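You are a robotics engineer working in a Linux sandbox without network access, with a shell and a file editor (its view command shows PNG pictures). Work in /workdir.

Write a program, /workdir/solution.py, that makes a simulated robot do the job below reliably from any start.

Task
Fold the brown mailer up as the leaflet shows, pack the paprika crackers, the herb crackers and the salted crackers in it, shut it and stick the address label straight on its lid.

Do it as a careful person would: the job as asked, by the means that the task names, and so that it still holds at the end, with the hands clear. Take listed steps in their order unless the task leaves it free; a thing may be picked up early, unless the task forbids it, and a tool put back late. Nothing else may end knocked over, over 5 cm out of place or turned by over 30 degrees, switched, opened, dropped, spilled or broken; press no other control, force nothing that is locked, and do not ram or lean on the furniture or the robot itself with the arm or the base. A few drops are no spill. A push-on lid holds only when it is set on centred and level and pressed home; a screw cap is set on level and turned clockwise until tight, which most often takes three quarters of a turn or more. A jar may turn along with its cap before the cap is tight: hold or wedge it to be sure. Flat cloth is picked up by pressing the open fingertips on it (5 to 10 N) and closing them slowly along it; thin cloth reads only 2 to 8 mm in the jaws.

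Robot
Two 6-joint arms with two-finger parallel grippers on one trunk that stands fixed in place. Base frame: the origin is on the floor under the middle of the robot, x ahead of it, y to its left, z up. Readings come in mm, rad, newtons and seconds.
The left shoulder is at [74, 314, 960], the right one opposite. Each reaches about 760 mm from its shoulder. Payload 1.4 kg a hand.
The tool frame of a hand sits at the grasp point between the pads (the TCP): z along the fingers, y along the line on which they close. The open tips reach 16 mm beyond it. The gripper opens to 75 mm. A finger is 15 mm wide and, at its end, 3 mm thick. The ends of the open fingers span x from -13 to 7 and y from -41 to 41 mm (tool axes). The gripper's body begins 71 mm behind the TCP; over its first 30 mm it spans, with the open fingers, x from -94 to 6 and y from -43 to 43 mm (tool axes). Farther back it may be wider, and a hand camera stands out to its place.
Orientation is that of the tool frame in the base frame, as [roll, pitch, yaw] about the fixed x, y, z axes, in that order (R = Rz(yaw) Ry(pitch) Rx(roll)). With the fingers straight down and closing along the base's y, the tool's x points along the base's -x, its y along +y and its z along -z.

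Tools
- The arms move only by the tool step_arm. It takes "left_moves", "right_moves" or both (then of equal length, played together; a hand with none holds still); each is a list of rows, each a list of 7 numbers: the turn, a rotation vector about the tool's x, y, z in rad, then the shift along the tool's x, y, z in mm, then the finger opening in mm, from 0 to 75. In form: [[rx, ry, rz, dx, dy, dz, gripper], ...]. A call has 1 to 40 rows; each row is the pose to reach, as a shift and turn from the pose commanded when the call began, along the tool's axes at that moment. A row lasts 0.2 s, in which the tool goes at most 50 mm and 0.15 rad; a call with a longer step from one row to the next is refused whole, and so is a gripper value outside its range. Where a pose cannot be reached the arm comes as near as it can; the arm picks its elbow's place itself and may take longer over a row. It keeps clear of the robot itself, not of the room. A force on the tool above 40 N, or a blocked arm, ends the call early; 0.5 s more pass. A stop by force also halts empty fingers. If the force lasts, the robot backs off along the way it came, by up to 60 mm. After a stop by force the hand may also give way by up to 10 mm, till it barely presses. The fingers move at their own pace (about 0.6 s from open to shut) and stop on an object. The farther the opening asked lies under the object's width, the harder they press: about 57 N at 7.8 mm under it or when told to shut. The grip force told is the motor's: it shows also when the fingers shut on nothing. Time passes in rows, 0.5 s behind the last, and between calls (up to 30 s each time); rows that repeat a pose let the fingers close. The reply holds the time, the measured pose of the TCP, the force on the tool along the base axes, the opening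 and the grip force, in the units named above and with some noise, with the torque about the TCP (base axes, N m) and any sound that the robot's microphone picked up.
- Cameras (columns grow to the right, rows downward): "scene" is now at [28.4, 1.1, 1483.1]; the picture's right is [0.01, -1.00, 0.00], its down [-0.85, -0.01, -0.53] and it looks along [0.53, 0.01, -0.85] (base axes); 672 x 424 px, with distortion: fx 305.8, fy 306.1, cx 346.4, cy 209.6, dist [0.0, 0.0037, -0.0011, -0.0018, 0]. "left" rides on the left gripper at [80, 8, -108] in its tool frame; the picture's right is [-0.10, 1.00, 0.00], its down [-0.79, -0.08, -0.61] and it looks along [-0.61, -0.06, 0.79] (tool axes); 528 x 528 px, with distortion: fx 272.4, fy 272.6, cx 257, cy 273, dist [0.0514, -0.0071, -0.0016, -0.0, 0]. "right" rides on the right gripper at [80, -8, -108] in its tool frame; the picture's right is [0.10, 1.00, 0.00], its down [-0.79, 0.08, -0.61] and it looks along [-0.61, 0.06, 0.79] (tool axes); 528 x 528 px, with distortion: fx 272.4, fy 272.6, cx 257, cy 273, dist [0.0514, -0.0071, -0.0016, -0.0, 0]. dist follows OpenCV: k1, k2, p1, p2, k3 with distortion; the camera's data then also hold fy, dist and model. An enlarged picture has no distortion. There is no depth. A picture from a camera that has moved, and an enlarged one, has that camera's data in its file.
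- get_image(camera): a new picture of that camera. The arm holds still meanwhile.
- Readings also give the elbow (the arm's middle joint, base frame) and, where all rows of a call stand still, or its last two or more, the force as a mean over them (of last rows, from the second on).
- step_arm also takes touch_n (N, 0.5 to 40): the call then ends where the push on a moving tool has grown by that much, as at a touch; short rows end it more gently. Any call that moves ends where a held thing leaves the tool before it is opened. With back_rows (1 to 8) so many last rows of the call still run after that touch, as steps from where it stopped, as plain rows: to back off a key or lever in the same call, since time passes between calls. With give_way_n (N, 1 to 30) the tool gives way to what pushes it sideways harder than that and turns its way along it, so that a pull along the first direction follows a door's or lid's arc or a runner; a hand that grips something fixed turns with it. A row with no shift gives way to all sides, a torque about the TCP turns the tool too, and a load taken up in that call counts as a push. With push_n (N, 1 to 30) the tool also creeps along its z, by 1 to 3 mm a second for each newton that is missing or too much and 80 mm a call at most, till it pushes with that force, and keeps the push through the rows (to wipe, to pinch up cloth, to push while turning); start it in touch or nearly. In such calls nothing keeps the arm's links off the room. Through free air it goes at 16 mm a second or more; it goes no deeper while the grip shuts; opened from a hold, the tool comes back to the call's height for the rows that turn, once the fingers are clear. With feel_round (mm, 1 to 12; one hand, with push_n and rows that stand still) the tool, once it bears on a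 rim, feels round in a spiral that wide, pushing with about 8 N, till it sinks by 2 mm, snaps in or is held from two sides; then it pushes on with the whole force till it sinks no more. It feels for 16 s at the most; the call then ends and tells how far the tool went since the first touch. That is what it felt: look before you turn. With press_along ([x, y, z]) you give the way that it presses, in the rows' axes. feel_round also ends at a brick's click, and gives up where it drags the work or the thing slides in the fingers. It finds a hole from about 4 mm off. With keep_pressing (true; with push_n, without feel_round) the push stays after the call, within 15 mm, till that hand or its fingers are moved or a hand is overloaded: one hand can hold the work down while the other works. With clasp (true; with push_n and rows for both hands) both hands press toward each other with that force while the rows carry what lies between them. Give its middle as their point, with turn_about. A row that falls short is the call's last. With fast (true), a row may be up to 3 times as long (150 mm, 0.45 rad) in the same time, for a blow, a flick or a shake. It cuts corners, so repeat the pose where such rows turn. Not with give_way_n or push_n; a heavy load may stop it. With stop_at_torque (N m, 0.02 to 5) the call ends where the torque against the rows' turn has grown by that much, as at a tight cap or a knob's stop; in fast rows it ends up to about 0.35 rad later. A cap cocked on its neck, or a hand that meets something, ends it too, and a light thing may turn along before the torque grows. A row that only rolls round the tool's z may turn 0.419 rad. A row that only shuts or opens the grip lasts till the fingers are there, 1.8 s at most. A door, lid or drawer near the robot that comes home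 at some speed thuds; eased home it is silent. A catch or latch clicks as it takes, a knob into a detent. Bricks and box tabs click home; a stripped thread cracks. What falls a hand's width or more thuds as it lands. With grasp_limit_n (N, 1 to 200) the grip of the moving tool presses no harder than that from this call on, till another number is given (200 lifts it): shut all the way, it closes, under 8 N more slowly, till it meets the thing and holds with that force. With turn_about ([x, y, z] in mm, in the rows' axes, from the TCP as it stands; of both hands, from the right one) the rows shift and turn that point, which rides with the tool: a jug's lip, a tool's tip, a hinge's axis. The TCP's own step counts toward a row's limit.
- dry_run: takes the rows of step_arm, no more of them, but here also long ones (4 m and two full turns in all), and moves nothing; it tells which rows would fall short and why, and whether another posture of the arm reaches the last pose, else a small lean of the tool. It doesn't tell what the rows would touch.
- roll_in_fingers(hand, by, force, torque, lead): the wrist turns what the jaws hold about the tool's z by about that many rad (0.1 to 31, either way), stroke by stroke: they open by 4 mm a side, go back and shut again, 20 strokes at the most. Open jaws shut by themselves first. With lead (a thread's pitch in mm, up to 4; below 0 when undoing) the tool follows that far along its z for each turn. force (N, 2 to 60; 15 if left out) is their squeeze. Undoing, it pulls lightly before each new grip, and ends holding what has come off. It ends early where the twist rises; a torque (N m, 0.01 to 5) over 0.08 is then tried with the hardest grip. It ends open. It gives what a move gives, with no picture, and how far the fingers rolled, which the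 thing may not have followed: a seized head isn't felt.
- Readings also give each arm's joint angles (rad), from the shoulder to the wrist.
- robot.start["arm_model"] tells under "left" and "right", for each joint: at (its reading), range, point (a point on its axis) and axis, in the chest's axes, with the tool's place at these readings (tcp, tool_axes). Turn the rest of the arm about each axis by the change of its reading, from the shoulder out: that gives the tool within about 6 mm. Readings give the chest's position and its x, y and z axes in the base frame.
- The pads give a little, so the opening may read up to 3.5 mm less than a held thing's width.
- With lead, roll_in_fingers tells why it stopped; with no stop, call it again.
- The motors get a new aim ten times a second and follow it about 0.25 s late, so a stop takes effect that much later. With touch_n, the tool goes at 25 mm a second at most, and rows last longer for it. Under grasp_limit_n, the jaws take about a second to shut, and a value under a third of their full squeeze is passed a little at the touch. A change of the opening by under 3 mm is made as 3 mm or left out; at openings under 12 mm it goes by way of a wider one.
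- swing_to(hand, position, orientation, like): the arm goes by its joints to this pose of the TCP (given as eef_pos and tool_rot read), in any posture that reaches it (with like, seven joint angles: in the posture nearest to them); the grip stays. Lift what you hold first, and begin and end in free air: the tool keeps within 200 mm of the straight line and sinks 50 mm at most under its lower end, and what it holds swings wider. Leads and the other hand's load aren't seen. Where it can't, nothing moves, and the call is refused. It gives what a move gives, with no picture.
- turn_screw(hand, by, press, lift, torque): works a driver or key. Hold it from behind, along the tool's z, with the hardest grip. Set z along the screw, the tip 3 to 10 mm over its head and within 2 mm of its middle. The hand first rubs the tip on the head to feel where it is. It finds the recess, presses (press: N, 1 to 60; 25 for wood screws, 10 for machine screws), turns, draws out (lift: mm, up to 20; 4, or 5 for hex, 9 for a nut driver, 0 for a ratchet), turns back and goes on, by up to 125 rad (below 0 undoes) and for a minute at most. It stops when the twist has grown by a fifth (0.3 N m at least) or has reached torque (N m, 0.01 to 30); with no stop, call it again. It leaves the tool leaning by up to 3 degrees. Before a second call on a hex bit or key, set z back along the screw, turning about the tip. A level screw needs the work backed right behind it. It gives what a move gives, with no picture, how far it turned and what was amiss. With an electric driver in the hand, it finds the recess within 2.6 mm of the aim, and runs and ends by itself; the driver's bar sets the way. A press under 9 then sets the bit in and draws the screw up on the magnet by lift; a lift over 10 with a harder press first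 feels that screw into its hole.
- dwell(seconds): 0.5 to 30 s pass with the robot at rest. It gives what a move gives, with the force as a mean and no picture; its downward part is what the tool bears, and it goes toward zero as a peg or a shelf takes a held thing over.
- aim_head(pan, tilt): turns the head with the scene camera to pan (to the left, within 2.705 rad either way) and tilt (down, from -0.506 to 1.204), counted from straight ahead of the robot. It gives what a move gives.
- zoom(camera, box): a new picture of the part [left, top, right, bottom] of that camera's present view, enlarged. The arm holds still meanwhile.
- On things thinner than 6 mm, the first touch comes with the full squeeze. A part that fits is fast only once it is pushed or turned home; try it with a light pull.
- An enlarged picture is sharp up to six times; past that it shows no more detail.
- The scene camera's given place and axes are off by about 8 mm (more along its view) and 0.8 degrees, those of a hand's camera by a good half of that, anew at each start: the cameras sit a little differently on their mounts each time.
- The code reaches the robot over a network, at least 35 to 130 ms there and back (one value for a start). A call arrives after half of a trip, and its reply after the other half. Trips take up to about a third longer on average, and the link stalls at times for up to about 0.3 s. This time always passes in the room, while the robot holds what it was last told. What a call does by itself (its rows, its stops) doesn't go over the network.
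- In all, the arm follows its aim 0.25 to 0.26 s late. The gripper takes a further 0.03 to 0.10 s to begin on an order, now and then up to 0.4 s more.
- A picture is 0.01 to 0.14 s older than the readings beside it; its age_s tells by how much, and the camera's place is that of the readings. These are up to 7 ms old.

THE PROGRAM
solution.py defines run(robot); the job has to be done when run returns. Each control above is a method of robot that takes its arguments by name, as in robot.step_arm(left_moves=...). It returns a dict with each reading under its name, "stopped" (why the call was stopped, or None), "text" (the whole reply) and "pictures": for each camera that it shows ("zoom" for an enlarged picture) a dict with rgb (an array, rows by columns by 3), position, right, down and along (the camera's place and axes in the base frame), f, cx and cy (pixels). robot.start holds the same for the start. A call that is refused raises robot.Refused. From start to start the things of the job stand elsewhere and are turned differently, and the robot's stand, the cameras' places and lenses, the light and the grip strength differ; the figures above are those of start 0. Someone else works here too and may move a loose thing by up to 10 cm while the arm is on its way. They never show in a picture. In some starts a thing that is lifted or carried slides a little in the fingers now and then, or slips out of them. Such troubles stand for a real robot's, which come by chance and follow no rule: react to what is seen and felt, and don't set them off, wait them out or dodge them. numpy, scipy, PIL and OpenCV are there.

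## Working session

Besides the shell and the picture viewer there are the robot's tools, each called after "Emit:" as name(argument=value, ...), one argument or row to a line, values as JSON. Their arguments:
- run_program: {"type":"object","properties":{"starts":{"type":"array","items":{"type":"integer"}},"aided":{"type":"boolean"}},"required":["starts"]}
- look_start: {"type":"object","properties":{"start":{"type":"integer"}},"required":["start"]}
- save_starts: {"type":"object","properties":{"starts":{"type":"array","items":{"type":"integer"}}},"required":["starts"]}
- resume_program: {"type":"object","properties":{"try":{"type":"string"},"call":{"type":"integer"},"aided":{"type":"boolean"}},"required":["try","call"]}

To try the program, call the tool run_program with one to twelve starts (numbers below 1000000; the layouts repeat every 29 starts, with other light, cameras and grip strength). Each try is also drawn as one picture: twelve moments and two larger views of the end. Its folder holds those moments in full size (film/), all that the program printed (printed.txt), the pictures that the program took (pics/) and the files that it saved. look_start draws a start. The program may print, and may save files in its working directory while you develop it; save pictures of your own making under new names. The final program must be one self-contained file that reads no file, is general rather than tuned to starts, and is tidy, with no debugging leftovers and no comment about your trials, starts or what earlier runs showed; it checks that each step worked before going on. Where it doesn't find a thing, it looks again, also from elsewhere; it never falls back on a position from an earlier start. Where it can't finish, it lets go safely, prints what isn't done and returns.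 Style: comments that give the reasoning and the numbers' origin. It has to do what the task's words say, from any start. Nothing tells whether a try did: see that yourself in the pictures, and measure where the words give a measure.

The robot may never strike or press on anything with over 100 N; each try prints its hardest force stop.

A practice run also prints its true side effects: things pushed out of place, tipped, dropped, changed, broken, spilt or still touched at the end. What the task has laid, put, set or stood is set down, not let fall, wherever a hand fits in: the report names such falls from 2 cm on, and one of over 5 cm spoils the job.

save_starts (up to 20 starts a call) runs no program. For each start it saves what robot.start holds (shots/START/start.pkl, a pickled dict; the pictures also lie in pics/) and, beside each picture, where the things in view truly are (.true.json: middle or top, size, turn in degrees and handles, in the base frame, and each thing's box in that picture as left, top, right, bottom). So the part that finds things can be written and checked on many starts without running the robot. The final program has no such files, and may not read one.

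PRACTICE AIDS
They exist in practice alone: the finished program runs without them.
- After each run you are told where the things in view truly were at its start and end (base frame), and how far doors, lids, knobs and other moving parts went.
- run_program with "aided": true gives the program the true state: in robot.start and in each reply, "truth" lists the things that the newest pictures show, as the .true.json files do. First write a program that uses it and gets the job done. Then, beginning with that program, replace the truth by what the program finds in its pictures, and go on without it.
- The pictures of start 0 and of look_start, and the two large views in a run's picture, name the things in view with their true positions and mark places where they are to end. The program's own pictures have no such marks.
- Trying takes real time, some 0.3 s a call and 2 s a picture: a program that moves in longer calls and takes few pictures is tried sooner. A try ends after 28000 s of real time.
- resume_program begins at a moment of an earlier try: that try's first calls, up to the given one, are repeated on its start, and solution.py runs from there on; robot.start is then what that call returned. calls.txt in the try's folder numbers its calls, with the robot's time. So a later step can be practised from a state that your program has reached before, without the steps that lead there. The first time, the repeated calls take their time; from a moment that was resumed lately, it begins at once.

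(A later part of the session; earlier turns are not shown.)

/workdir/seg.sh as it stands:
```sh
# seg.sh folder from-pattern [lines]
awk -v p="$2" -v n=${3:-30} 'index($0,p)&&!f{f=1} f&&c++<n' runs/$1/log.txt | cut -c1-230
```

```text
truly, parts that move: brown mailer right inner wall turns from 90 (shut) to 0 (open) degrees: 0 at the start, 0 to 108.6 on the way, 86.9 at the end; brown mailer right front ear turns from 90 (shut) to 0 (open) degrees: -0 at the start, -0 to 145.6 on the way, 89.5 at the end; brown mailer right wall top turns from 90 (shut) to 0 (open) degrees: 0 at the start, -0.1 to 97.6 on the way, 92.4 at the end; brown mailer right outer wall turns from 90 (shut) to 0 (open) degrees: -0 at the start, -0 to 90 on the way, 89.5 at the end; brown mailer left inner wall turns from 90 (shut) to 0 (open) degrees: 0 at the start, 0 to 111.6 on the way, 88.6 at the end; brown mailer left wall top turns from 90 (shut) to 0 (open) degrees: 0 at the start, -0.3 to 98.3 on the way, 90.7 at the end; brown mailer left back ear turns from 90 (shut) to 0 (open) degrees: 0 at the start, -0.8 to 151.2 on the way, 89.5 at the end; brown mailer left outer wall turns from 90 (shut) to 0 (open) degrees: -0 at the start, -1.5 to 90.5 on the way, 89.5 at the end
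stick the label on: the arm was stopped: stopped in row 6 (right hand): the force on the tool passed its limit at 40 N (the readings are from after the stop); the commanded pose is now the measured one
The label lies 0.4 degrees from straight.
left: [] t 756 wall 2113

start 18: the program ran to its end; ended at 720 s after 358 calls; force stops 0; side effects: none; picture: runs/089_start18/film.png
truly, at the start (base frame, mm): brown mailer middle [408.0, 41.0, 741.0], turned -87.0 degrees; paprika crackers middle [580.0, 267.0, 753.0], turned 7.0 degrees; brown mailer inside top [412.0, 41.0, 743.0], turned -87.0 degrees; herb crackers middle [575.0, 342.0, 753.0], turned 0.0 degrees; salted crackers middle [570.0, 417.0, 753.0], turned 6.0 degrees; address label middle [425.0, -366.0, 815.0], turned -86.0 degrees; brown mailer right front ear middle [331.0, -84.0, 741.0], turned to -0.0 degrees (shut 90.0, open 0.0); brown mailer front wall middle [323.0, 36.0, 741.0], turned to 0.0 degrees (shut 90.0, open 0.0); brown mailer right outer wall middle [416.0, -87.0, 741.0], turned to -0.0 degrees (shut 90.0, open 0.0); brown mailer right wall top middle [418.0, -119.0, 741.0], turned to 0.0 degrees (shut 90.0, open 0.0); brown mailer right inner wall middle [420.0, -151.0, 741.0], turned to 0.0 degrees (shut 90.0, open 0.0); brown mailer left front ear middle [317.0, 155.0, 741.0], turned to -0.0 degrees (shut 90.0, open 0.0); brown mailer right back ear middle [500.0, -74.0, 741.0], turned to 0.0 degrees (shut 90.0, open 0.0); brown mailer back wall middle [494.0, 46.0, 741.0], turned to -0.0 degrees (shut 90.0, open 0.0); brown mailer left outer wall middle [401.0, 168.0, 741.0], turned to -0.0 degrees (shut 90.0, open 0.0); brown mailer left wall top middle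 [399.0, 200.0, 741.0], turned to 0.0 degrees (shut 90.0, open 0.0)
truly, at the end (base frame, mm): brown mailer middle [399.0, 20.0, 741.0], turned -84.0 degrees; salted crackers middle [397.0, 72.0, 752.0], turned 6.0 degrees; address label middle [407.0, -2.0, 799.0], turned -83.0 degrees; label feeder middle [468.0, -363.0, 777.0], turned -86.0 degrees; brown mailer left wall top middle [389.0, 114.0, 799.0], turned to 91.8 degrees (shut 90.0, open 0.0); order tray middle [575.0, 342.0, 746.0], turned 4.0 degrees; brown mailer left outer wall middle [388.0, 117.0, 771.0], turned to 89.5 degrees (shut 90.0, open 0.0); brown mailer right wall top middle [410.0, -75.0, 799.0], turned to 93.0 degrees (shut 90.0, open 0.0); brown mailer left inner wall middle [389.0, 110.0, 771.0], turned to 87.5 degrees (shut 90.0, open 0.0); brown mailer left front ear middle [357.0, 111.0, 770.0], turned to 89.5 degrees (shut 90.0, open 0.0); brown mailer left lid wing middle [390.0, 101.0, 776.0], turned to 103.1 degrees (shut 90.0, open 0.0); brown mailer right outer wall middle [410.0, -78.0, 771.0], turned to 89.5 degrees (shut 90.0, open 0.0); brown mailer right front ear middle [378.0, -79.0, 770.0], turned to 89.5 degrees (shut 90.0, open 0.0); brown mailer right lid wing middle [409.0, -67.0, 776.0], turned to 90.0 degrees (shut 90.0, open 0.0); brown mailer right inner wall middle [409.0, -71.0, 771.0], turned to 86.3 degrees (shut 90.0, open 0.0)
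truly, parts that move: brown mailer right front ear turns from 90 (shut) to 0 (open) degrees: -0 at the start, -0 to 144.8 on the way, 89.5 at the end; brown mailer front wall turns from 90 (shut) to 0 (open) degrees: 0 at the start, -3.9 to 129.2 on the way, 89.2 at the end; brown mailer right outer wall turns from 90 (shut) to 0 (open) degrees: -0 at the start, -0 to 90.3 on the way, 89.5 at the end; brown mailer right wall top turns from 90 (shut) to 0 (open) degrees: 0 at the start, -0.1 to 98.3 on the way, 93 at the end; brown mailer right inner wall turns from 90 (shut) to 0 (open) degrees: 0 at the start, 0 to 110.4 on the way, 86.3 at the end; brown mailer left front ear turns from 90 (shut) to 0 (open) degrees: -0 at the start, -0 to 143.8 on the way, 89.5 at the end; brown mailer right back ear turns from 90 (shut) to 0 (open) degrees: 0 at the start, -0.8 to 151.8 on the way, 89.5 at the end; brown mailer back wall turns from 90 (shut) to 0 (open) degrees: -0 at the start, -1.7 to 91.3 on the way, 91.2 at the end
The label lies 0.6 degrees from straight.
left: [] t 719 wall 2040

start 19: the program ran to its end; ended at 717 s after 375 calls; force stops 0; side effects: none; picture: runs/089_start19/film.png
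truly, at the start (base frame, mm): brown mailer middle [387.0, -47.0, 741.0], turned -78.0 degrees; paprika crackers middle [621.0, 208.0, 753.0], turned 72.0 degrees; brown mailer inside top [390.0, -46.0, 743.0], turned -78.0 degrees; herb crackers middle [551.0, 235.0, 753.0], turned 65.0 degrees; salted crackers middle [481.0, 262.0, 753.0], turned 71.0 degrees; address label middle [412.0, -481.0, 815.0], turned -75.0 degrees; brown mailer left inner wall middle [346.0, 140.0, 741.0], turned to 0.0 degrees (shut 90.0, open 0.0); brown mailer left wall top middle [353.0, 109.0, 741.0], turned to 0.0 degrees (shut 90.0, open 0.0); brown mailer left outer wall middle [360.0, 78.0, 741.0], turned to -0.0 degrees (shut 90.0, open 0.0); brown mailer left back ear middle [444.0, 88.0, 741.0], turned to 0.0 degrees (shut 90.0, open 0.0); brown mailer left front ear middle [279.0, 52.0, 741.0], turned to -0.0 degrees (shut 90.0, open 0.0); label feeder middle [454.0, -470.0, 777.0], turned -75.0 degrees; order tray middle [551.0, 235.0, 746.0], turned 69.0 degrees; brown mailer left lid wing middle [530.0, 95.0, 741.0], turned to 0.0 degrees (shut 90.0, open 0.0); brown mailer back wall middle [470.0, -29.0, 741.0], turned to -0.0 degrees (shut 90.0, open 0.0); brown mailer front wall middle [303.0, -65.0, 741.0], turned to -0.0 degrees (shut 90.0, open 0.0)
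truly, at the end (base frame, mm): brown mailer middle [434.0, -41.0, 741.0], turned -82.0 degrees; paprika crackers middle [430.0, 8.0, 752.0], turned 8.0 degrees; address label middle [412.0, -481.0, 815.0], turned -75.0 degrees; label feeder middle [454.0, -470.0, 777.0], turned -75.0 degrees; spice jar middle [369.0, -673.0, 1340.0], turned 168.0 degrees; spice jar middle [276.0, -669.0, 1340.0], turned -167.0 degrees; brown mailer right wall top middle [447.0, -136.0, 799.0], turned to 92.6 degrees (shut 90.0, open 0.0); order tray middle [551.0, 235.0, 746.0], turned 69.0 degrees; brown mailer right outer wall middle [448.0, -139.0, 771.0], turned to 89.5 degrees (shut 90.0, open 0.0); brown mailer right lid wing middle [447.0, -128.0, 776.0], turned to 89.5 degrees (shut 90.0, open 0.0); brown mailer right inner wall middle [447.0, -132.0, 771.0], turned to 86.7 degrees (shut 90.0, open 0.0); brown mailer left wall top middle [420.0, 53.0, 799.0], turned to 92.6 degrees (shut 90.0, open 0.0)
truly, parts that move: brown mailer left inner wall turns from 90 (shut) to 0 (open) degrees: 0 at the start, 0 to 110.6 on the way, 86.7 at the end; brown mailer left wall top turns from 90 (shut) to 0 (open) degrees: 0 at the start, -0.1 to 98.6 on the way, 92.6 at the end; brown mailer left outer wall turns from 90 (shut) to 0 (open) degrees: -0 at the start, -0 to 90.4 on the way, 89.5 at the end; brown mailer left back ear turns from 90 (shut) to 0 (open) degrees: 0 at the start, -0.8 to 154.5 on the way, 89.5 at the end; brown mailer left front ear turns from 90 (shut) to 0 (open) degrees: -0 at the start, -0 to 144.3 on the way, 89.5 at the end; brown mailer left lid wing turns from 90 (shut) to 0 (open) degrees: 0 at the start, -2 to 172 on the way, 103.1 at the end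; brown mailer back wall turns from 90 (shut) to 0 (open) degrees: -0 at the start, -0.8 to 91.3 on the way, 91.1 at the end; brown mailer front wall turns from 90 (shut) to 0 (open) degrees: -0 at the start, -3.3 to 128.9 on the way, 89.2 at the end
stick the label on: a pose is out of reach
stick the label on: a pose is out of reach
stick the label on: a pose is out of reach
stick the label on: a pose is out of reach
left: ['stick the label on'] t 717 wall 2000

start 20: the program ran to its end; ended at 714 s after 382 calls; force stops 1, the hardest at 40 N; side effects: address is still touched; picture: runs/089_start20/film.png
truly, at the start (base frame, mm): brown mailer middle [415.0, -60.0, 741.0], turned -95.0 degrees; paprika crackers middle [390.0, 270.0, 753.0], turned -87.0 degrees; brown mailer inside top [419.0, -60.0, 743.0], turned -95.0 degrees; herb crackers middle [465.0, 270.0, 753.0], turned -94.0 degrees; salted crackers middle [540.0, 270.0, 753.0], turned -88.0 degrees; address label middle [376.0, -406.0, 815.0], turned -99.0 degrees; brown mailer front wall middle [330.0, -53.0, 741.0], turned to 0.0 degrees (shut 90.0, open 0.0); brown mailer right front ear middle [321.0, -173.0, 741.0], turned to -0.0 degrees (shut 90.0, open 0.0); brown mailer left front ear middle [341.0, 66.0, 741.0], turned to -0.0 degrees (shut 90.0, open 0.0); brown mailer right outer wall middle [404.0, -187.0, 741.0], turned to -0.0 degrees (shut 90.0, open 0.0); brown mailer right wall top middle [401.0, -219.0, 741.0], turned to 0.0 degrees (shut 90.0, open 0.0); brown mailer left outer wall middle [425.0, 67.0, 741.0], turned to -0.0 degrees (shut 90.0, open 0.0); brown mailer right inner wall middle [399.0, -251.0, 741.0], turned to 0.0 degrees (shut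 90.0, open 0.0); brown mailer left wall top middle [428.0, 99.0, 741.0], turned to 0.0 degrees (shut 90.0, open 0.0); brown mailer back wall middle [500.0, -67.0, 741.0], turned to -0.0 degrees (shut 90.0, open 0.0); brown mailer right back ear middle [489.0, -186.0, 741.0], turned to 0.0 degrees (shut 90.0, open 0.0)
truly, at the end (base frame, mm): brown mailer middle [432.0, -2.0, 741.0], turned -83.0 degrees; salted crackers middle [427.0, 46.0, 752.0], turned 7.0 degrees; address label middle [428.0, -388.0, 1056.0], turned 173.0 degrees; label feeder middle [419.0, -413.0, 777.0], turned -99.0 degrees; order tray middle [465.0, 270.0, 746.0], turned -90.0 degrees; brown mailer right wall top middle [443.0, -96.0, 799.0], turned to 92.5 degrees (shut 90.0, open 0.0); brown mailer left wall top middle [421.0, 93.0, 799.0], turned to 92.0 degrees (shut 90.0, open 0.0); brown mailer right front ear middle [411.0, -100.0, 770.0], turned to 89.5 degrees (shut 90.0, open 0.0); brown mailer right outer wall middle [443.0, -100.0, 771.0], turned to 89.5 degrees (shut 90.0, open 0.0); brown mailer right lid wing middle [442.0, -88.0, 776.0], turned to 90.3 degrees (shut 90.0, open 0.0); brown mailer right inner wall middle [442.0, -93.0, 771.0], turned to 86.8 degrees (shut 90.0, open 0.0); brown mailer left outer wall middle [420.0, 96.0, 771.0], turned to 89.5 degrees (shut 90.0, open 0.0); brown mailer left front ear middle [389.0, 89.0, 770.0], turned to 89.5 degrees (shut 90.0, open 0.0); brown mailer left inner wall middle [421.0, 89.0, 771.0], turned to 87.3 degrees (shut 90.0, open 0.0); brown mailer left lid wing middle [423.0, 80.0, 776.0], turned to 103.1 degrees (shut 90.0, open 0.0)
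truly, parts that move: brown mailer front wall turns from 90 (shut) to 0 (open) degrees: 0 at the start, -3.5 to 128.6 on the way, 89.2 at the end; brown mailer right front ear turns from 90 (shut) to 0 (open) degrees: -0 at the start, -0 to 147.2 on the way, 89.5 at the end; brown mailer left front ear turns from 90 (shut) to 0 (open) degrees: -0 at the start, -0 to 145.8 on the way, 89.5 at the end; brown mailer right outer wall turns from 90 (shut) to 0 (open) degrees: -0 at the start, -1.2 to 90.4 on the way, 89.5 at the end; brown mailer right wall top turns from 90 (shut) to 0 (open) degrees: 0 at the start, -0.2 to 98.5 on the way, 92.5 at the end; brown mailer left outer wall turns from 90 (shut) to 0 (open) degrees: -0 at the start, -0 to 90.5 on the way, 89.5 at the end; brown mailer right inner wall turns from 90 (shut) to 0 (open) degrees: 0 at the start, 0 to 109 on the way, 86.8 at the end; brown mailer left wall top turns from 90 (shut) to 0 (open) degrees: 0 at the start, -0.1 to 98.4 on the way, 92 at the end
stick the label on: the arm was stopped: stopped in row 6 (right hand): the force on the tool passed its limit at 40 N (the readings are from after the stop); the commanded pose is now the measured one
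stick the label on: the label is not to be seen
stick the label on: the label is not to be seen
stick the label on: the label is not to be seen
left: ['stick the label on'] t 714 wall 2048

start 21: the program ran to its end; ended at 791 s after 423 calls; force stops 1, the hardest at 40 N; side effects: address is still touched; picture: runs/089_start21/film.png
truly, at the start (base frame, mm): brown mailer middle [477.0, 36.0, 741.0], turned -97.0 degrees; paprika crackers middle [695.0, 322.0, 753.0], turned 80.0 degrees; brown mailer inside top [481.0, 36.0, 743.0], turned -97.0 degrees; herb crackers middle [621.0, 338.0, 753.0], turned 73.0 degrees; salted crackers middle [548.0, 354.0, 753.0], turned 79.0 degrees; address label middle [469.0, -372.0, 815.0], turned -86.0 degrees; brown mailer right front ear middle [379.0, -72.0, 741.0], turned to -0.0 degrees (shut 90.0, open 0.0); brown mailer front wall middle [393.0, 47.0, 741.0], turned to 0.0 degrees (shut 90.0, open 0.0); brown mailer right outer wall middle [461.0, -90.0, 741.0], turned to -0.0 degrees (shut 90.0, open 0.0); brown mailer right wall top middle [457.0, -122.0, 741.0], turned to 0.0 degrees (shut 90.0, open 0.0); brown mailer right inner wall middle [453.0, -154.0, 741.0], turned to 0.0 degrees (shut 90.0, open 0.0); brown mailer left front ear middle [409.0, 166.0, 741.0], turned to -0.0 degrees (shut 90.0, open 0.0); brown mailer right back ear middle [546.0, -93.0, 741.0], turned to 0.0 degrees (shut 90.0, open 0.0); brown mailer back wall middle [562.0, 26.0, 741.0], turned to -0.0 degrees (shut 90.0, open 0.0); brown mailer left outer wall middle [493.0, 163.0, 741.0], turned to -0.0 degrees (shut 90.0, open 0.0); brown mailer left wall top middle [497.0, 195.0, 741.0], turned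 to 0.0 degrees (shut 90.0, open 0.0)
truly, at the end (base frame, mm): brown mailer middle [429.0, 12.0, 741.0], turned -84.0 degrees; paprika crackers middle [429.0, 60.0, 752.0], turned 7.0 degrees; address label middle [442.0, -388.0, 1049.0], turned 173.0 degrees; label feeder middle [512.0, -369.0, 777.0], turned -86.0 degrees; brown mailer left wall top middle [419.0, 106.0, 799.0], turned to 90.5 degrees (shut 90.0, open 0.0); brown mailer right wall top middle [440.0, -83.0, 799.0], turned to 92.8 degrees (shut 90.0, open 0.0); order tray middle [621.0, 338.0, 746.0], turned 77.0 degrees; brown mailer left outer wall middle [418.0, 110.0, 771.0], turned to 89.5 degrees (shut 90.0, open 0.0); brown mailer left inner wall middle [419.0, 103.0, 771.0], turned to 88.8 degrees (shut 90.0, open 0.0); brown mailer left front ear middle [387.0, 103.0, 770.0], turned to 89.5 degrees (shut 90.0, open 0.0); brown mailer right outer wall middle [440.0, -86.0, 771.0], turned to 89.5 degrees (shut 90.0, open 0.0); brown mailer right front ear middle [408.0, -86.0, 770.0], turned to 89.5 degrees (shut 90.0, open 0.0); brown mailer left lid wing middle [421.0, 93.0, 776.0], turned to 103.2 degrees (shut 90.0, open 0.0); brown mailer right lid wing middle [439.0, -75.0, 776.0], turned to 90.3 degrees (shut 90.0, open 0.0); brown mailer right inner wall middle [439.0, -79.0, 771.0], turned to 86.5 degrees (shut 90.0, open 0.0)
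truly, parts that move: brown mailer right front ear turns from 90 (shut) to 0 (open) degrees: -0 at the start, -0 to 147.2 on the way, 89.5 at the end; brown mailer front wall turns from 90 (shut) to 0 (open) degrees: 0 at the start, -4.1 to 128.9 on the way, 89.2 at the end; brown mailer right outer wall turns from 90 (shut) to 0 (open) degrees: -0 at the start, -0 to 90.4 on the way, 89.5 at the end; brown mailer right wall top turns from 90 (shut) to 0 (open) degrees: 0 at the start, -0.1 to 98.7 on the way, 92.8 at the end; brown mailer right inner wall turns from 90 (shut) to 0 (open) degrees: 0 at the start, 0 to 110.5 on the way, 86.5 at the end; brown mailer left front ear turns from 90 (shut) to 0 (open) degrees: -0 at the start, -0 to 144.5 on the way, 89.5 at the end; brown mailer right back ear turns from 90 (shut) to 0 (open) degrees: 0 at the start, -0.5 to 154.4 on the way, 89.5 at the end; brown mailer back wall turns from 90 (shut) to 0 (open) degrees: -0 at the start, -1.1 to 91.3 on the way, 91.1 at the end
roll side wall 2 over: the tabs of the right side do not click
stick the label on: the arm was stopped: stopped in row 6 (right hand): the force on the tool passed its limit at 40 N (the readings are from after the stop); the commanded pose is now the measured one
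stick the label on: the label is not to be seen
stick the label on: the label is not to be seen
stick the label on: the label is not to be seen
left: ['stick the label on'] t 791 wall 2214

start 22: the program ran to its end; ended at 841 s after 409 calls; force stops 0; side effects: none; picture: runs/089_start22/film.png
truly, at the start (base frame, mm): brown mailer middle [471.0, -16.0, 741.0], turned -77.0 degrees; paprika crackers middle [552.0, 314.0, 753.0], turned 92.0 degrees; brown mailer inside top [475.0, -15.0, 743.0], turned -77.0 degrees; herb crackers middle [477.0, 315.0, 753.0], turned 85.0 degrees; salted crackers middle [402.0, 317.0, 753.0], turned 91.0 degrees; address label middle [492.0, -400.0, 815.0], turned -90.0 degrees; brown mailer left inner wall middle [427.0, 171.0, 741.0], turned to 0.0 degrees (shut 90.0, open 0.0); brown mailer left wall top middle [434.0, 140.0, 741.0], turned to 0.0 degrees (shut 90.0, open 0.0); brown mailer left front ear middle [362.0, 81.0, 741.0], turned to -0.0 degrees (shut 90.0, open 0.0); brown mailer front wall middle [388.0, -35.0, 741.0], turned to 0.0 degrees (shut 90.0, open 0.0); brown mailer left outer wall middle [442.0, 108.0, 741.0], turned to -0.0 degrees (shut 90.0, open 0.0); brown mailer right front ear middle [417.0, -152.0, 741.0], turned to -0.0 degrees (shut 90.0, open 0.0); order tray middle [477.0, 315.0, 746.0], turned 89.0 degrees; brown mailer left back ear middle [526.0, 120.0, 741.0], turned to 0.0 degrees (shut 90.0, open 0.0); brown mailer right outer wall middle [500.0, -140.0, 741.0], turned to -0.0 degrees (shut 90.0, open 0.0); brown mailer right wall top middle [508.0, -171.0, 741.0], turned to 0.0 degrees (shut 90.0, open 0.0)
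truly, at the end (base frame, mm): brown mailer middle [401.0, -1.0, 741.0], turned -85.0 degrees; paprika crackers middle [403.0, 50.0, 752.0], turned -176.0 degrees; address label middle [407.0, -23.0, 799.0], turned -85.0 degrees; label feeder middle [535.0, -400.0, 777.0], turned -90.0 degrees; order tray middle [476.0, 315.0, 746.0], turned 89.0 degrees; brown mailer right wall top middle [408.0, -96.0, 799.0], turned to 92.5 degrees (shut 90.0, open 0.0); brown mailer left wall top middle [393.0, 94.0, 799.0], turned to 92.5 degrees (shut 90.0, open 0.0); brown mailer right outer wall middle [409.0, -99.0, 771.0], turned to 89.5 degrees (shut 90.0, open 0.0); brown mailer right front ear middle [377.0, -98.0, 769.0], turned to 89.5 degrees (shut 90.0, open 0.0); brown mailer left outer wall middle [392.0, 98.0, 771.0], turned to 89.5 degrees (shut 90.0, open 0.0); brown mailer right lid wing middle [408.0, -87.0, 776.0], turned to 90.7 degrees (shut 90.0, open 0.0); brown mailer right inner wall middle [408.0, -92.0, 771.0], turned to 86.8 degrees (shut 90.0, open 0.0); brown mailer left inner wall middle [393.0, 90.0, 771.0], turned to 86.8 degrees (shut 90.0, open 0.0); brown mailer left front ear middle [361.0, 92.0, 769.0], turned to 89.5 degrees (shut 90.0, open 0.0); brown mailer left lid wing middle [394.0, 81.0, 776.0], turned to 103.2 degrees (shut 90.0, open 0.0)
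truly, parts that move: brown mailer left inner wall turns from 90 (shut) to 0 (open) degrees: 0 at the start, 0 to 108.5 on the way, 86.8 at the end; brown mailer left wall top turns from 90 (shut) to 0 (open) degrees: 0 at the start, -0.1 to 98.7 on the way, 92.5 at the end; brown mailer left front ear turns from 90 (shut) to 0 (open) degrees: -0 at the start, -0 to 149.1 on the way, 89.5 at the end; brown mailer front wall turns from 90 (shut) to 0 (open) degrees: 0 at the start, -3.4 to 129 on the way, 89.3 at the end; brown mailer left outer wall turns from 90 (shut) to 0 (open) degrees: -0 at the start, -0 to 90.4 on the way, 89.5 at the end; brown mailer right front ear turns from 90 (shut) to 0 (open) degrees: -0 at the start, -0 to 147.5 on the way, 89.5 at the end; brown mailer left back ear turns from 90 (shut) to 0 (open) degrees: 0 at the start, -0.8 to 151.8 on the way, 89.5 at the end; brown mailer right outer wall turns from 90 (shut) to 0 (open) degrees: -0 at the start, -2.4 to 90.5 on the way, 89.5 at the end
roll side wall 1 over: the tabs of the right side do not click
The label lies 0.4 degrees from straight.
left: [] t 840 wall 2309

start 23: the program ran to its end; ended at 727 s after 357 calls; force stops 0; side effects: none; picture: runs/089_start23/film.png
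truly, at the start (base frame, mm): brown mailer middle [425.0, -49.0, 741.0], turned -92.0 degrees; paprika crackers middle [384.0, 280.0, 753.0], turned -86.0 degrees; brown mailer inside top [429.0, -49.0, 743.0], turned -92.0 degrees; herb crackers middle [459.0, 282.0, 753.0], turned -93.0 degrees; salted crackers middle [534.0, 283.0, 753.0], turned -87.0 degrees; address label middle [405.0, -407.0, 815.0], turned -100.0 degrees; brown mailer left inner wall middle [431.0, 142.0, 741.0], turned to 0.0 degrees (shut 90.0, open 0.0); brown mailer left front ear middle [345.0, 73.0, 741.0], turned to -0.0 degrees (shut 90.0, open 0.0); brown mailer left wall top middle [430.0, 111.0, 741.0], turned to 0.0 degrees (shut 90.0, open 0.0); order tray middle [459.0, 282.0, 746.0], turned -89.0 degrees; brown mailer left outer wall middle [429.0, 78.0, 741.0], turned to -0.0 degrees (shut 90.0, open 0.0); label feeder middle [447.0, -414.0, 777.0], turned -100.0 degrees; brown mailer left back ear middle [513.0, 68.0, 741.0], turned to 0.0 degrees (shut 90.0, open 0.0); brown mailer front wall middle [340.0, -47.0, 741.0], turned to 0.0 degrees (shut 90.0, open 0.0); brown mailer right inner wall middle [419.0, -241.0, 741.0], turned to 0.0 degrees (shut 90.0, open 0.0); brown mailer right wall top middle [420.0, -209.0, 741.0], turned to 0.0 degrees (shut 90.0, open 0.0)
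truly, at the end (base frame, mm): brown mailer middle [415.0, -12.0, 741.0], turned -86.0 degrees; salted crackers middle [412.0, 41.0, 752.0], turned 3.0 degrees; address label middle [421.0, -36.0, 799.0], turned -86.0 degrees; label feeder middle [447.0, -414.0, 777.0], turned -100.0 degrees; order tray middle [459.0, 282.0, 746.0], turned -89.0 degrees; spice jar middle [173.0, -622.0, 1340.0], turned -177.0 degrees; brown mailer right wall top middle [421.0, -107.0, 799.0], turned to 92.0 degrees (shut 90.0, open 0.0); brown mailer left wall top middle [408.0, 83.0, 799.0], turned to 92.7 degrees (shut 90.0, open 0.0); brown mailer right outer wall middle [421.0, -110.0, 771.0], turned to 89.5 degrees (shut 90.0, open 0.0); brown mailer right front ear middle [389.0, -109.0, 770.0], turned to 89.5 degrees (shut 90.0, open 0.0); brown mailer right lid wing middle [421.0, -99.0, 776.0], turned to 90.3 degrees (shut 90.0, open 0.0); brown mailer right inner wall middle [421.0, -103.0, 771.0], turned to 87.3 degrees (shut 90.0, open 0.0); brown mailer left outer wall middle [408.0, 86.0, 771.0], turned to 89.5 degrees (shut 90.0, open 0.0); brown mailer left front ear middle [376.0, 81.0, 770.0], turned to 89.5 degrees (shut 90.0, open 0.0); brown mailer left inner wall middle [408.0, 79.0, 771.0], turned to 86.6 degrees (shut 90.0, open 0.0); brown mailer left lid wing middle [410.0, 70.0, 776.0], turned to 103.2 degrees (shut 90.0, open 0.0)
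truly, parts that move: brown mailer left inner wall turns from 90 (shut) to 0 (open) degrees: 0 at the start, 0 to 109.2 on the way, 86.6 at the end; brown mailer left front ear turns from 90 (shut) to 0 (open) degrees: -0 at the start, -0 to 143.2 on the way, 89.5 at the end; brown mailer left wall top turns from 90 (shut) to 0 (open) degrees: 0 at the start, -0.1 to 98.6 on the way, 92.7 at the end; brown mailer left outer wall turns from 90 (shut) to 0 (open) degrees: -0 at the start, -0 to 90.4 on the way, 89.5 at the end; brown mailer left back ear turns from 90 (shut) to 0 (open) degrees: 0 at the start, -0.6 to 149.6 on the way, 89.5 at the end; brown mailer front wall turns from 90 (shut) to 0 (open) degrees: 0 at the start, -3.3 to 129.1 on the way, 89.2 at the end; brown mailer right inner wall turns from 90 (shut) to 0 (open) degrees: 0 at the start, 0 to 110.7 on the way, 87.3 at the end; brown mailer right wall top turns from 90 (shut) to 0 (open) degrees: 0 at the start, -0.2 to 98 on the way, 92 at the end
The label lies 0.0 degrees from straight.
left: [] t 726 wall 2037

start 24: the program ran to its end; ended at 750 s after 372 calls; force stops 0; side effects: none; picture: runs/089_start24/film.png
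truly, at the start (base frame, mm): brown mailer middle [478.0, -14.0, 741.0], turned -84.0 degrees; paprika crackers middle [440.0, 320.0, 753.0], turned -87.0 degrees; brown mailer inside top [482.0, -14.0, 743.0], turned -84.0 degrees; herb crackers middle [515.0, 320.0, 753.0], turned -94.0 degrees; salted crackers middle [590.0, 320.0, 753.0], turned -88.0 degrees; address label middle [445.0, -369.0, 815.0], turned -86.0 degrees; brown mailer right front ear middle [406.0, -142.0, 741.0], turned to -0.0 degrees (shut 90.0, open 0.0); brown mailer front wall middle [394.0, -23.0, 741.0], turned to 0.0 degrees (shut 90.0, open 0.0); brown mailer right outer wall middle [491.0, -141.0, 741.0], turned to -0.0 degrees (shut 90.0, open 0.0); brown mailer right wall top middle [494.0, -173.0, 741.0], turned to 0.0 degrees (shut 90.0, open 0.0); brown mailer right inner wall middle [497.0, -205.0, 741.0], turned to 0.0 degrees (shut 90.0, open 0.0); brown mailer left front ear middle [383.0, 97.0, 741.0], turned to -0.0 degrees (shut 90.0, open 0.0); brown mailer right back ear middle [574.0, -125.0, 741.0], turned to 0.0 degrees (shut 90.0, open 0.0); brown mailer left outer wall middle [466.0, 113.0, 741.0], turned to -0.0 degrees (shut 90.0, open 0.0); brown mailer back wall middle [564.0, -6.0, 741.0], turned to -0.0 degrees (shut 90.0, open 0.0); label feeder middle [488.0, -366.0, 777.0], turned -86.0 degrees
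truly, at the end (base frame, mm): brown mailer middle [422.0, 22.0, 741.0], turned -80.0 degrees; salted crackers middle [419.0, 72.0, 752.0], turned 10.0 degrees; address label middle [430.0, 2.0, 799.0], turned -79.0 degrees; label feeder middle [488.0, -366.0, 777.0], turned -86.0 degrees; order tray middle [515.0, 320.0, 746.0], turned -90.0 degrees; brown mailer left wall top middle [405.0, 115.0, 799.0], turned to 92.3 degrees (shut 90.0, open 0.0); brown mailer left outer wall middle [405.0, 119.0, 771.0], turned to 89.5 degrees (shut 90.0, open 0.0); brown mailer left inner wall middle [406.0, 112.0, 771.0], turned to 87.0 degrees (shut 90.0, open 0.0); brown mailer left front ear middle [374.0, 110.0, 769.0], turned to 89.5 degrees (shut 90.0, open 0.0); brown mailer left lid wing middle [408.0, 103.0, 776.0], turned to 103.2 degrees (shut 90.0, open 0.0); brown mailer right wall top middle [439.0, -72.0, 799.0], turned to 92.4 degrees (shut 90.0, open 0.0); bag of roasted peanuts middle [86.0, -578.0, 1385.0], turned 179.0 degrees; brown mailer right front ear middle [408.0, -78.0, 769.0], turned to 89.5 degrees (shut 90.0, open 0.0); brown mailer right outer wall middle [440.0, -75.0, 771.0], turned to 89.5 degrees (shut 90.0, open 0.0)
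truly, parts that move: brown mailer right front ear turns from 90 (shut) to 0 (open) degrees: -0 at the start, -0 to 145.7 on the way, 89.5 at the end; brown mailer front wall turns from 90 (shut) to 0 (open) degrees: 0 at the start, -4.7 to 129 on the way, 89.3 at the end; brown mailer right outer wall turns from 90 (shut) to 0 (open) degrees: -0 at the start, -1.3 to 90.5 on the way, 89.5 at the end; brown mailer right wall top turns from 90 (shut) to 0 (open) degrees: 0 at the start, -0.2 to 99 on the way, 92.4 at the end; brown mailer right inner wall turns from 90 (shut) to 0 (open) degrees: 0 at the start, 0 to 110.4 on the way, 86.9 at the end; brown mailer left front ear turns from 90 (shut) to 0 (open) degrees: -0 at the start, -0 to 146.1 on the way, 89.5 at the end; brown mailer right back ear turns from 90 (shut) to 0 (open) degrees: 0 at the start, -0.5 to 153.6 on the way, 89.5 at the end; brown mailer left outer wall turns from 90 (shut) to 0 (open) degrees: -0 at the start, -0 to 90.4 on the way, 89.5 at the end
The label lies 0.7 degrees from straight.
left: [] t 750 wall 2051

start 25: the program ran to its end; ended at 709 s after 375 calls; force stops 1, the hardest at 42 N; side effects: address is still touched; picture: runs/089_start25/film.png
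truly, at the start (base frame, mm): brown mailer middle [405.0, -10.0, 741.0], turned -77.0 degrees; paprika crackers middle [414.0, 355.0, 753.0], turned -84.0 degrees; brown mailer inside top [409.0, -9.0, 743.0], turned -77.0 degrees; herb crackers middle [489.0, 358.0, 753.0], turned -91.0 degrees; salted crackers middle [563.0, 362.0, 753.0], turned -85.0 degrees; address label middle [434.0, -369.0, 815.0], turned -89.0 degrees; label feeder middle [477.0, -368.0, 777.0], turned -89.0 degrees; brown mailer right inner wall middle [449.0, -196.0, 741.0], turned to 0.0 degrees (shut 90.0, open 0.0); brown mailer right front ear middle [350.0, -145.0, 741.0], turned to -0.0 degrees (shut 90.0, open 0.0); brown mailer right wall top middle [441.0, -165.0, 741.0], turned to 0.0 degrees (shut 90.0, open 0.0); order tray middle [489.0, 358.0, 746.0], turned -87.0 degrees; brown mailer right outer wall middle [434.0, -134.0, 741.0], turned to -0.0 degrees (shut 90.0, open 0.0); brown mailer left inner wall middle [362.0, 177.0, 741.0], turned to 0.0 degrees (shut 90.0, open 0.0); spice jar middle [370.0, -573.0, 1340.0], turned 168.0 degrees; brown mailer right back ear middle [514.0, -107.0, 741.0], turned to 0.0 degrees (shut 90.0, open 0.0); brown mailer left wall top middle [369.0, 146.0, 741.0], turned to 0.0 degrees (shut 90.0, open 0.0)
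truly, at the end (base frame, mm): brown mailer middle [420.0, 6.0, 741.0], turned -84.0 degrees; salted crackers middle [419.0, 57.0, 752.0], turned -174.0 degrees; address label middle [427.0, -396.0, 1058.0], turned 172.0 degrees; label feeder middle [477.0, -368.0, 777.0], turned -89.0 degrees; order tray middle [489.0, 358.0, 746.0], turned -87.0 degrees; brown mailer left wall top middle [410.0, 101.0, 799.0], turned to 92.4 degrees (shut 90.0, open 0.0); brown mailer right wall top middle [430.0, -88.0, 799.0], turned to 92.5 degrees (shut 90.0, open 0.0); brown mailer left outer wall middle [409.0, 104.0, 771.0], turned to 89.5 degrees (shut 90.0, open 0.0); brown mailer left inner wall middle [410.0, 97.0, 771.0], turned to 86.8 degrees (shut 90.0, open 0.0); brown mailer left front ear middle [378.0, 97.0, 770.0], turned to 89.5 degrees (shut 90.0, open 0.0); brown mailer left lid wing middle [412.0, 88.0, 776.0], turned to 103.2 degrees (shut 90.0, open 0.0); brown mailer right front ear middle [398.0, -92.0, 770.0], turned to 89.5 degrees (shut 90.0, open 0.0); brown mailer right outer wall middle [430.0, -92.0, 771.0], turned to 89.5 degrees (shut 90.0, open 0.0); brown mailer right lid wing middle [430.0, -80.0, 776.0], turned to 90.3 degrees (shut 90.0, open 0.0); brown mailer right inner wall middle [430.0, -85.0, 771.0], turned to 86.8 degrees (shut 90.0, open 0.0)
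truly, parts that move: brown mailer right inner wall turns from 90 (shut) to 0 (open) degrees: 0 at the start, 0 to 110.6 on the way, 86.8 at the end; brown mailer right front ear turns from 90 (shut) to 0 (open) degrees: -0 at the start, -0 to 147.4 on the way, 89.5 at the end; brown mailer right wall top turns from 90 (shut) to 0 (open) degrees: 0 at the start, -0.2 to 98.5 on the way, 92.5 at the end; brown mailer right outer wall turns from 90 (shut) to 0 (open) degrees: -0 at the start, -1.4 to 90.5 on the way, 89.5 at the end; brown mailer left inner wall turns from 90 (shut) to 0 (open) degrees: 0 at the start, 0 to 108.8 on the way, 86.8 at the end; brown mailer right back ear turns from 90 (shut) to 0 (open) degrees: 0 at the start, -0.6 to 152.8 on the way, 89.5 at the end; brown mailer left wall top turns from 90 (shut) to 0 (open) degrees: 0 at the start, 0 to 98.5 on the way, 92.4 at the end; brown mailer left back ear turns from 90 (shut) to 0 (open) degrees: 0 at the start, -0.8 to 150.5 on the way, 89.5 at the end
stick the label on: the arm was stopped: stopped in row 6 (right hand): the force on the tool passed its limit at 42 N (the readings are from after the stop); the commanded pose is now the measured one
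stick the label on: the label is not to be seen
stick the label on: the label is not to be seen
stick the label on: the label is not to be seen
left: ['stick the label on'] t 709 wall 2048

start 26: the program ran to its end; ended at 739 s after 385 calls; force stops 1, the hardest at 40 N; side effects: address is still touched; picture: runs/089_start26/film.png
truly, at the start (base frame, mm): brown mailer middle [424.0, 61.0, 741.0], turned -83.0 degrees; paprika crackers middle [524.0, 407.0, 753.0], turned 104.0 degrees; brown mailer inside top [428.0, 62.0, 743.0], turned -83.0 degrees; herb crackers middle [451.0, 392.0, 753.0], turned 97.0 degrees; salted crackers middle [377.0, 377.0, 753.0], turned 103.0 degrees; address label middle [404.0, -306.0, 815.0], turned -102.0 degrees; label feeder middle [446.0, -315.0, 777.0], turned -102.0 degrees; brown mailer right inner wall middle [449.0, -129.0, 741.0], turned to 0.0 degrees (shut 90.0, open 0.0); order tray middle [451.0, 392.0, 746.0], turned 101.0 degrees; brown mailer right wall top middle [444.0, -97.0, 741.0], turned to 0.0 degrees (shut 90.0, open 0.0); brown mailer right front ear middle [356.0, -68.0, 741.0], turned to -0.0 degrees (shut 90.0, open 0.0); brown mailer right outer wall middle [440.0, -65.0, 741.0], turned to -0.0 degrees (shut 90.0, open 0.0); brown mailer left inner wall middle [399.0, 252.0, 741.0], turned to 0.0 degrees (shut 90.0, open 0.0); brown mailer left wall top middle [403.0, 220.0, 741.0], turned to 0.0 degrees (shut 90.0, open 0.0); brown mailer left front ear middle [325.0, 169.0, 741.0], turned to -0.0 degrees (shut 90.0, open 0.0)
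truly, at the end (base frame, mm): brown mailer middle [428.0, -17.0, 741.0], turned -84.0 degrees; salted crackers middle [428.0, 30.0, 752.0], turned -174.0 degrees; address label middle [435.0, -394.0, 1056.0], turned 172.0 degrees; label feeder middle [447.0, -315.0, 777.0], turned -102.0 degrees; order tray middle [451.0, 392.0, 746.0], turned 101.0 degrees; spice jar middle [173.0, -523.0, 1340.0], turned -177.0 degrees; brown mailer right wall top middle [439.0, -112.0, 799.0], turned to 92.8 degrees (shut 90.0, open 0.0); brown mailer right front ear middle [407.0, -115.0, 770.0], turned to 89.5 degrees (shut 90.0, open 0.0); brown mailer right outer wall middle [439.0, -115.0, 771.0], turned to 89.5 degrees (shut 90.0, open 0.0); brown mailer right lid wing middle [438.0, -103.0, 776.0], turned to 90.3 degrees (shut 90.0, open 0.0); brown mailer right inner wall middle [439.0, -108.0, 771.0], turned to 86.5 degrees (shut 90.0, open 0.0); brown mailer left wall top middle [418.0, 78.0, 799.0], turned to 92.0 degrees (shut 90.0, open 0.0); brown mailer left outer wall middle [417.0, 81.0, 771.0], turned to 89.5 degrees (shut 90.0, open 0.0); brown mailer left front ear middle [386.0, 74.0, 770.0], turned to 89.5 degrees (shut 90.0, open 0.0); brown mailer left inner wall middle [418.0, 74.0, 771.0], turned to 87.3 degrees (shut 90.0, open 0.0); brown mailer left lid wing middle [420.0, 65.0, 776.0], turned to 103.2 degrees (shut 90.0, open 0.0)
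truly, parts that move: brown mailer right inner wall turns from 90 (shut) to 0 (open) degrees: 0 at the start, 0 to 110.1 on the way, 86.5 at the end; brown mailer right wall top turns from 90 (shut) to 0 (open) degrees: 0 at the start, -0.1 to 98.4 on the way, 92.8 at the end; brown mailer right front ear turns from 90 (shut) to 0 (open) degrees: -0 at the start, -0 to 146.9 on the way, 89.5 at the end; brown mailer right outer wall turns from 90 (shut) to 0 (open) degrees: -0 at the start, -0 to 90.4 on the way, 89.5 at the end; brown mailer left inner wall turns from 90 (shut) to 0 (open) degrees: 0 at the start, -0.1 to 109.9 on the way, 87.3 at the end; brown mailer left wall top turns from 90 (shut) to 0 (open) degrees: 0 at the start, -0.4 to 98 on the way, 92 at the end; brown mailer left front ear turns from 90 (shut) to 0 (open) degrees: -0 at the start, -0 to 144.9 on the way, 89.5 at the end; brown mailer left outer wall turns from 90 (shut) to 0 (open) degrees: -0 at the start, -2.5 to 90.6 on the way, 89.5 at the end
stick the label on: the arm was stopped: stopped in row 6 (right hand): the force on the tool passed its limit at 40 N (the readings are from after the stop); the commanded pose is now the measured one
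stick the label on: the label is not to be seen
stick the label on: the label is not to be seen
stick the label on: the label is not to be seen
left: ['stick the label on'] t 738 wall 2197
```

```bash
cd /workdir && bash seg.sh 089_start15 "===== stick" 32; echo; bash seg.sh 089_start18 "===== stick" 40; echo; bash seg.sh 089_start19 "===== stick" 16; grep -h -E "AHEAD|INJAWS" runs/089_*/log.txt
```

```text
===== stick the label on call 340 t 690 wall 1977 [420.5 -30.6   5. ]
341 LOOK _run_code/put_label_on 0.8s sh0.96  moved [ 0.3 -0.1 -0. ] err [ 0.6  0.  -0.3] 
342 LABEL None
345 697s peel_label/move x12 R(-108,-313,109) e(1,1,2) F(1,-1,0) w43.7 off(-1,0,0) tilt 0  
346 AHEAD True [0.7 0.7 0.8] 0.71
347 700s put_label_on/peel_label x8 R(-74,-318,84) e(0,0,0) F(-1,0,2) w0.4 addre(-48,-316,85|85,0)  STOP stopped in row 6 (right hand): the force on the tool passed its limit at 45 N (the reading
TROUBLE stick the label on the arm was stopped: stopped in row 6 (right hand): the force on the tool passed its limit at 45 N (the readings are from after the stop); the commanded pose is now the measured one
349 700s recover/move x1 L(4,418,343) e(1,0,-4) F(-1,0,0) w0.0   
351 702s recover/back_off x1 R(-74,-318,84) e(0,0,0) F(-2,1,4) w0.4   
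352 703s recover/back_off x3 R(-74,-318,84) e(0,0,0) F(-2,1,5) w0.4   
353 705s recover/back_off x4 R(-121,-312,136) e(-3,2,-5) F(1,1,0) w0.4 addre(-109,-309,109|86,52)  
354 708s recover/move x12 R(-46,-353,338) e(3,-1,-11) F(-1,0,-1) w0.4 addre(-30,-358,305|-13,81)  
356 LOOK _run_code/recover 0.7s sh0.96  moved [0.6 0.  0. ] err [ 1.2  0.  -0.3] F 88>88(89) li 88>88(86) rfe 90>90(89) lt 88>88(92) lfe 89>89(89) lo 89>89(89) ro 89>89(89) rt 89>89(92) lbe 89>89(89) ri 89>89(86) B 92>92(91) rbe 9
===== stick the label on call 356 t 709 wall 2020 [421.3 -30.6   5. ]
357 LOOK _run_code/put_label_on 0.7s sh0.96  moved [-0.1 -0.1 -0. ] err [ 1.2 -0.  -0.3] 
358 LABEL None
TROUBLE stick the label on the label is not to be seen
362 712s recover/move x1 L(4,418,343) e(-1,0,-1) F(0,-1,0) w0.0 addre(-30,-359,310|-13,81)  
363 712s recover/move x1 R(-46,-353,338) e(0,1,1) F(0,0,0) w0.4 addre(-32,-357,318|-13,82)  
364 LOOK _run_code/recover 0.7s sh0.96  moved [ 0.2 -0.1  0. ] err [ 1.3 -0.1 -0.3] F 88>88(89) li 88>88(86) rfe 90>90(89) lt 88>88(92) lfe 89>89(89) lo 89>89(89) ro 89>89(89) rt 89>89(92) lbe 89>89(89) ri 89>89(86) B 92>92(91) rb
===== stick the label on call 364 t 712 wall 2041 [421.4 -30.8   5. ]
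365 LOOK _run_code/put_label_on 0.7s sh0.96  moved [-0.1 -0.1 -0. ] err [ 1.3 -0.1 -0.3] 
366 LABEL None
TROUBLE stick the label on the label is not to be seen
370 716s recover/move x1 L(4,418,343) e(-1,0,-1) F(0,1,0) w0.0   
371 716s recover/move x1 R(-46,-353,338) e(-1,1,1) F(1,-1,0) w0.4   
372 LOOK _run_code/recover 0.7s sh0.96  moved [ 0.2 -0.   0. ] err [ 1.4 -0.2 -0.3] F 88>88(89) li 88>88(86) rfe 90>90(89) lt 88>88(92) lfe 89>89(89) lo 89>89(89) ro 90>90(89) rt 89>89(92) lbe 89>89(89) ri 89>89(86) B 92>92(91) rb
===== stick the label on call 372 t 716 wall 2061 [421.5 -30.9   5. ]
373 LOOK _run_code/put_label_on 0.7s sh0.96  moved [-0.1 -0.  -0. ] err [ 1.3 -0.2 -0.3] 
374 LABEL None
TROUBLE stick the label on the label is not to be seen
378 719s recover/move x1 L(4,418,343) e(-1,0,-1) F(1,0,0) w0.0   

===== stick the label on call 327 t 662 wall 1897 [392.1  15.9   6.1]
328 LOOK _run_code/put_label_on 0.7s sh0.97  moved [ 0.5 -0.   0. ] err [-0.3  0.  -0. ] rw 100>100(90)
329 LABEL None
332 667s peel_label/move x13 R(-71,-385,109) e(0,1,1) F(1,1,-1) w43.9 off(0,0,0) tilt 0  
333 AHEAD True [ 2.5 -0.9 -0. ] 0.50
334 670s put_label_on/peel_label x8 R(-42,-386,75) e(10,-3,10) F(-3,1,5) w0.3 addre(-1,-387,84|89,0)  
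335 672s put_label_on/peel_label x7 R(-47,-386,105) e(1,1,2) F(1,0,-1) w0.3 addre(-18,-384,95|89,28)  
336 674s put_label_on/peel_label x4 R(-47,-386,165) e(0,0,1) F(0,1,-2) w0.3 addre(-28,-384,142|89,53)  
337 676s approach/move x11 R(-18,-20,136) e(0,2,-1) F(0,-1,1) w0.3 addre(4,-17,117|-89,37)  
338 STAYS approach/stays_put True [ 0.3 -0.2  0.1] 0.82
339 678s put_label_on/stick_label x4 R(-15,-20,109) e(0,-1,-2) F(0,0,1) w0.3 addre(6,-20,89|-89,36)  
340 INJAWS [1.6 0.9 1.3]
341 679s put_label_on/stick_label x2 R(-15,-20,97) e(0,-1,-3) F(-1,0,1) w0.3 addre(8,-21,79|-89,30)  
342 682s put_label_on/stick_label x9 R(-22,-20,67) e(0,-1,-1) F(1,0,1) w0.3 addre(6,-21,64|-89,5)  
343 685s stick_label/move x13 L(23,14,111) e(0,1,-4) F(0,0,2) w0.0   
344 686s put_label_on/stick_label x3 L(23,-6,71) e(-3,1,-4) F(0,0,0) w0.0 addre(6,-22,64|-89,2)  
345 688s put_label_on/stick_label x8 L(23,-6,61) e(1,-2,2) F(-1,0,10) w0.0   
346 691s put_label_on/stick_label x12 R(-58,-20,73) e(-1,0,-1) F(2,1,-2) w8.6 addre(4,-22,59|-89,2)  
347 693s put_label_on/stick_label x4 R(-65,-40,116) e(0,0,0) F(0,1,-1) w8.6 L(23,-6,73) e(-2,0,-3) F(-1,-1,-1) w0.0   
348 697s stick_label/move x16 R(-29,-403,337) e(2,0,2) F(1,1,0) w8.6   
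349 702s approach/move x14 L(34,-20,86) e(-2,1,-1) F(-1,1,0) w0.0   
350 STAYS approach/stays_put True [-0.2 -0.2  0. ] 0.78
351 705s put_label_on/dab x11 L(34,-20,73) e(-3,1,-4) F(0,0,-2) w0.0   
352 708s put_label_on/dab x11 L(18,-20,73) e(-3,2,-3) F(0,-1,0) w0.0   
353 711s put_label_on/dab x11 L(2,-20,73) e(0,1,-2) F(2,-1,-1) w0.0   
354 713s put_label_on/dab x11 L(-14,-20,73) e(-1,1,-1) F(0,-1,0) w0.0   
355 716s put_label_on/dab x11 L(-30,-20,73) e(-1,0,-1) F(0,-1,0) w0.0   
356 719s park/move x11 L(30,372,339) e(-1,0,3) F(1,-1,0) w0.0   
357 LOOK _run_code/put_label_on 0.8s sh0.96  moved [-0.3 -0.2 -0. ] err [ 0.4 -0.1 -0. ] rw 100>100(90)
358 LABEL [  4.5 -22.1   0.6]

===== stick the label on call 343 t 699 wall 1923 [432.5 -36.2   8.7]
344 LOOK _run_code/put_label_on 0.7s sh0.94  moved [0.7 0.1 0.1] err [-0.6  0.   0.2] rw 101>101(89)
345 LABEL None
TROUBLE stick the label on a pose is out of reach
349 702s recover/move x1 L(43,419,339) e(0,-1,-2) F(-1,0,0) w0.0 off(1,0,0) tilt 0  
350 703s recover/move x1 R(-93,-341,341) e(2,1,-1) F(0,-1,0) w74.9   
351 LOOK _run_code/recover 2.1s sh0.95  moved [1.6 0.1 0.1] err [1.  0.2 0.3] li 89>89(86) lt 89>89(92) lo 90>89(89) lbe 89>89(89) lfe 90>90(89) lw 104>104(103) B 91>92(91) F 88>88(89) ri 89>89(86) rt 89>89(92) rfe 90>90(89) ro 89
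===== stick the label on call 351 t 703 wall 1943 [434.8 -36.    8.9]
352 LOOK _run_code/put_label_on 0.8s sh0.95  moved [0.1 0.1 0. ] err [1.1 0.2 0.3] rw 101>101(89)
353 LABEL None
TROUBLE stick the label on a pose is out of reach
357 708s recover/move x1 L(42,419,339) e(0,0,-2) F(1,1,0) w0.0   
358 709s recover/move x1 R(-95,-340,341) e(1,0,-1) F(2,0,1) w74.9   
359 LOOK _run_code/recover 0.6s sh0.95  moved [ 0.2 -0.   0. ] err [1.2 0.2 0.3] li 89>89(86) lt 89>89(92) lo 89>89(89) lbe 89>89(89) lfe 90>90(89) lw 104>104(103) B 92>92(91) F 88>88(89) ri 89>89(86) rt 89>89(92) rfe 90>90(89) ro
===== stick the label on call 359 t 709 wall 1962 [435.1 -35.9   8.9]
360 LOOK _run_code/put_label_on 0.7s sh0.96  moved [ 0.1 -0.  -0. ] err [1.3 0.2 0.3] rw 100>100(89)
346 AHEAD True [0.7 0.7 0.8] 0.71
341 AHEAD True [1.1 1.9 0.4] 0.47
343 AHEAD True [2.5 1.3 0.2] 0.50
359 AHEAD True [ 1.   0.1 -0.1] 0.50
366 INJAWS [-1.   2.2  1.3]
333 AHEAD True [ 2.5 -0.9 -0. ] 0.50
340 INJAWS [1.6 0.9 1.3]
348 AHEAD True [ 0.9 -2.6  0.4] 0.47
389 AHEAD True [-0.8 -3.5  0.7] 0.48
384 AHEAD True [-3.5 -1.3  0.5] 0.76
391 INJAWS [2.6 0.9 0.8]
332 AHEAD True [ 2.6 -1.4  0.4] 0.52
339 INJAWS [1.1 0.3 1.1]
347 AHEAD True [-1.6 -0.5  0.7] 0.48
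354 INJAWS [1.1 2.2 2.3]
341 AHEAD True [1.2 0.9 1.3] 0.53
351 AHEAD True [0.4 0.3 0.5] 0.73
```

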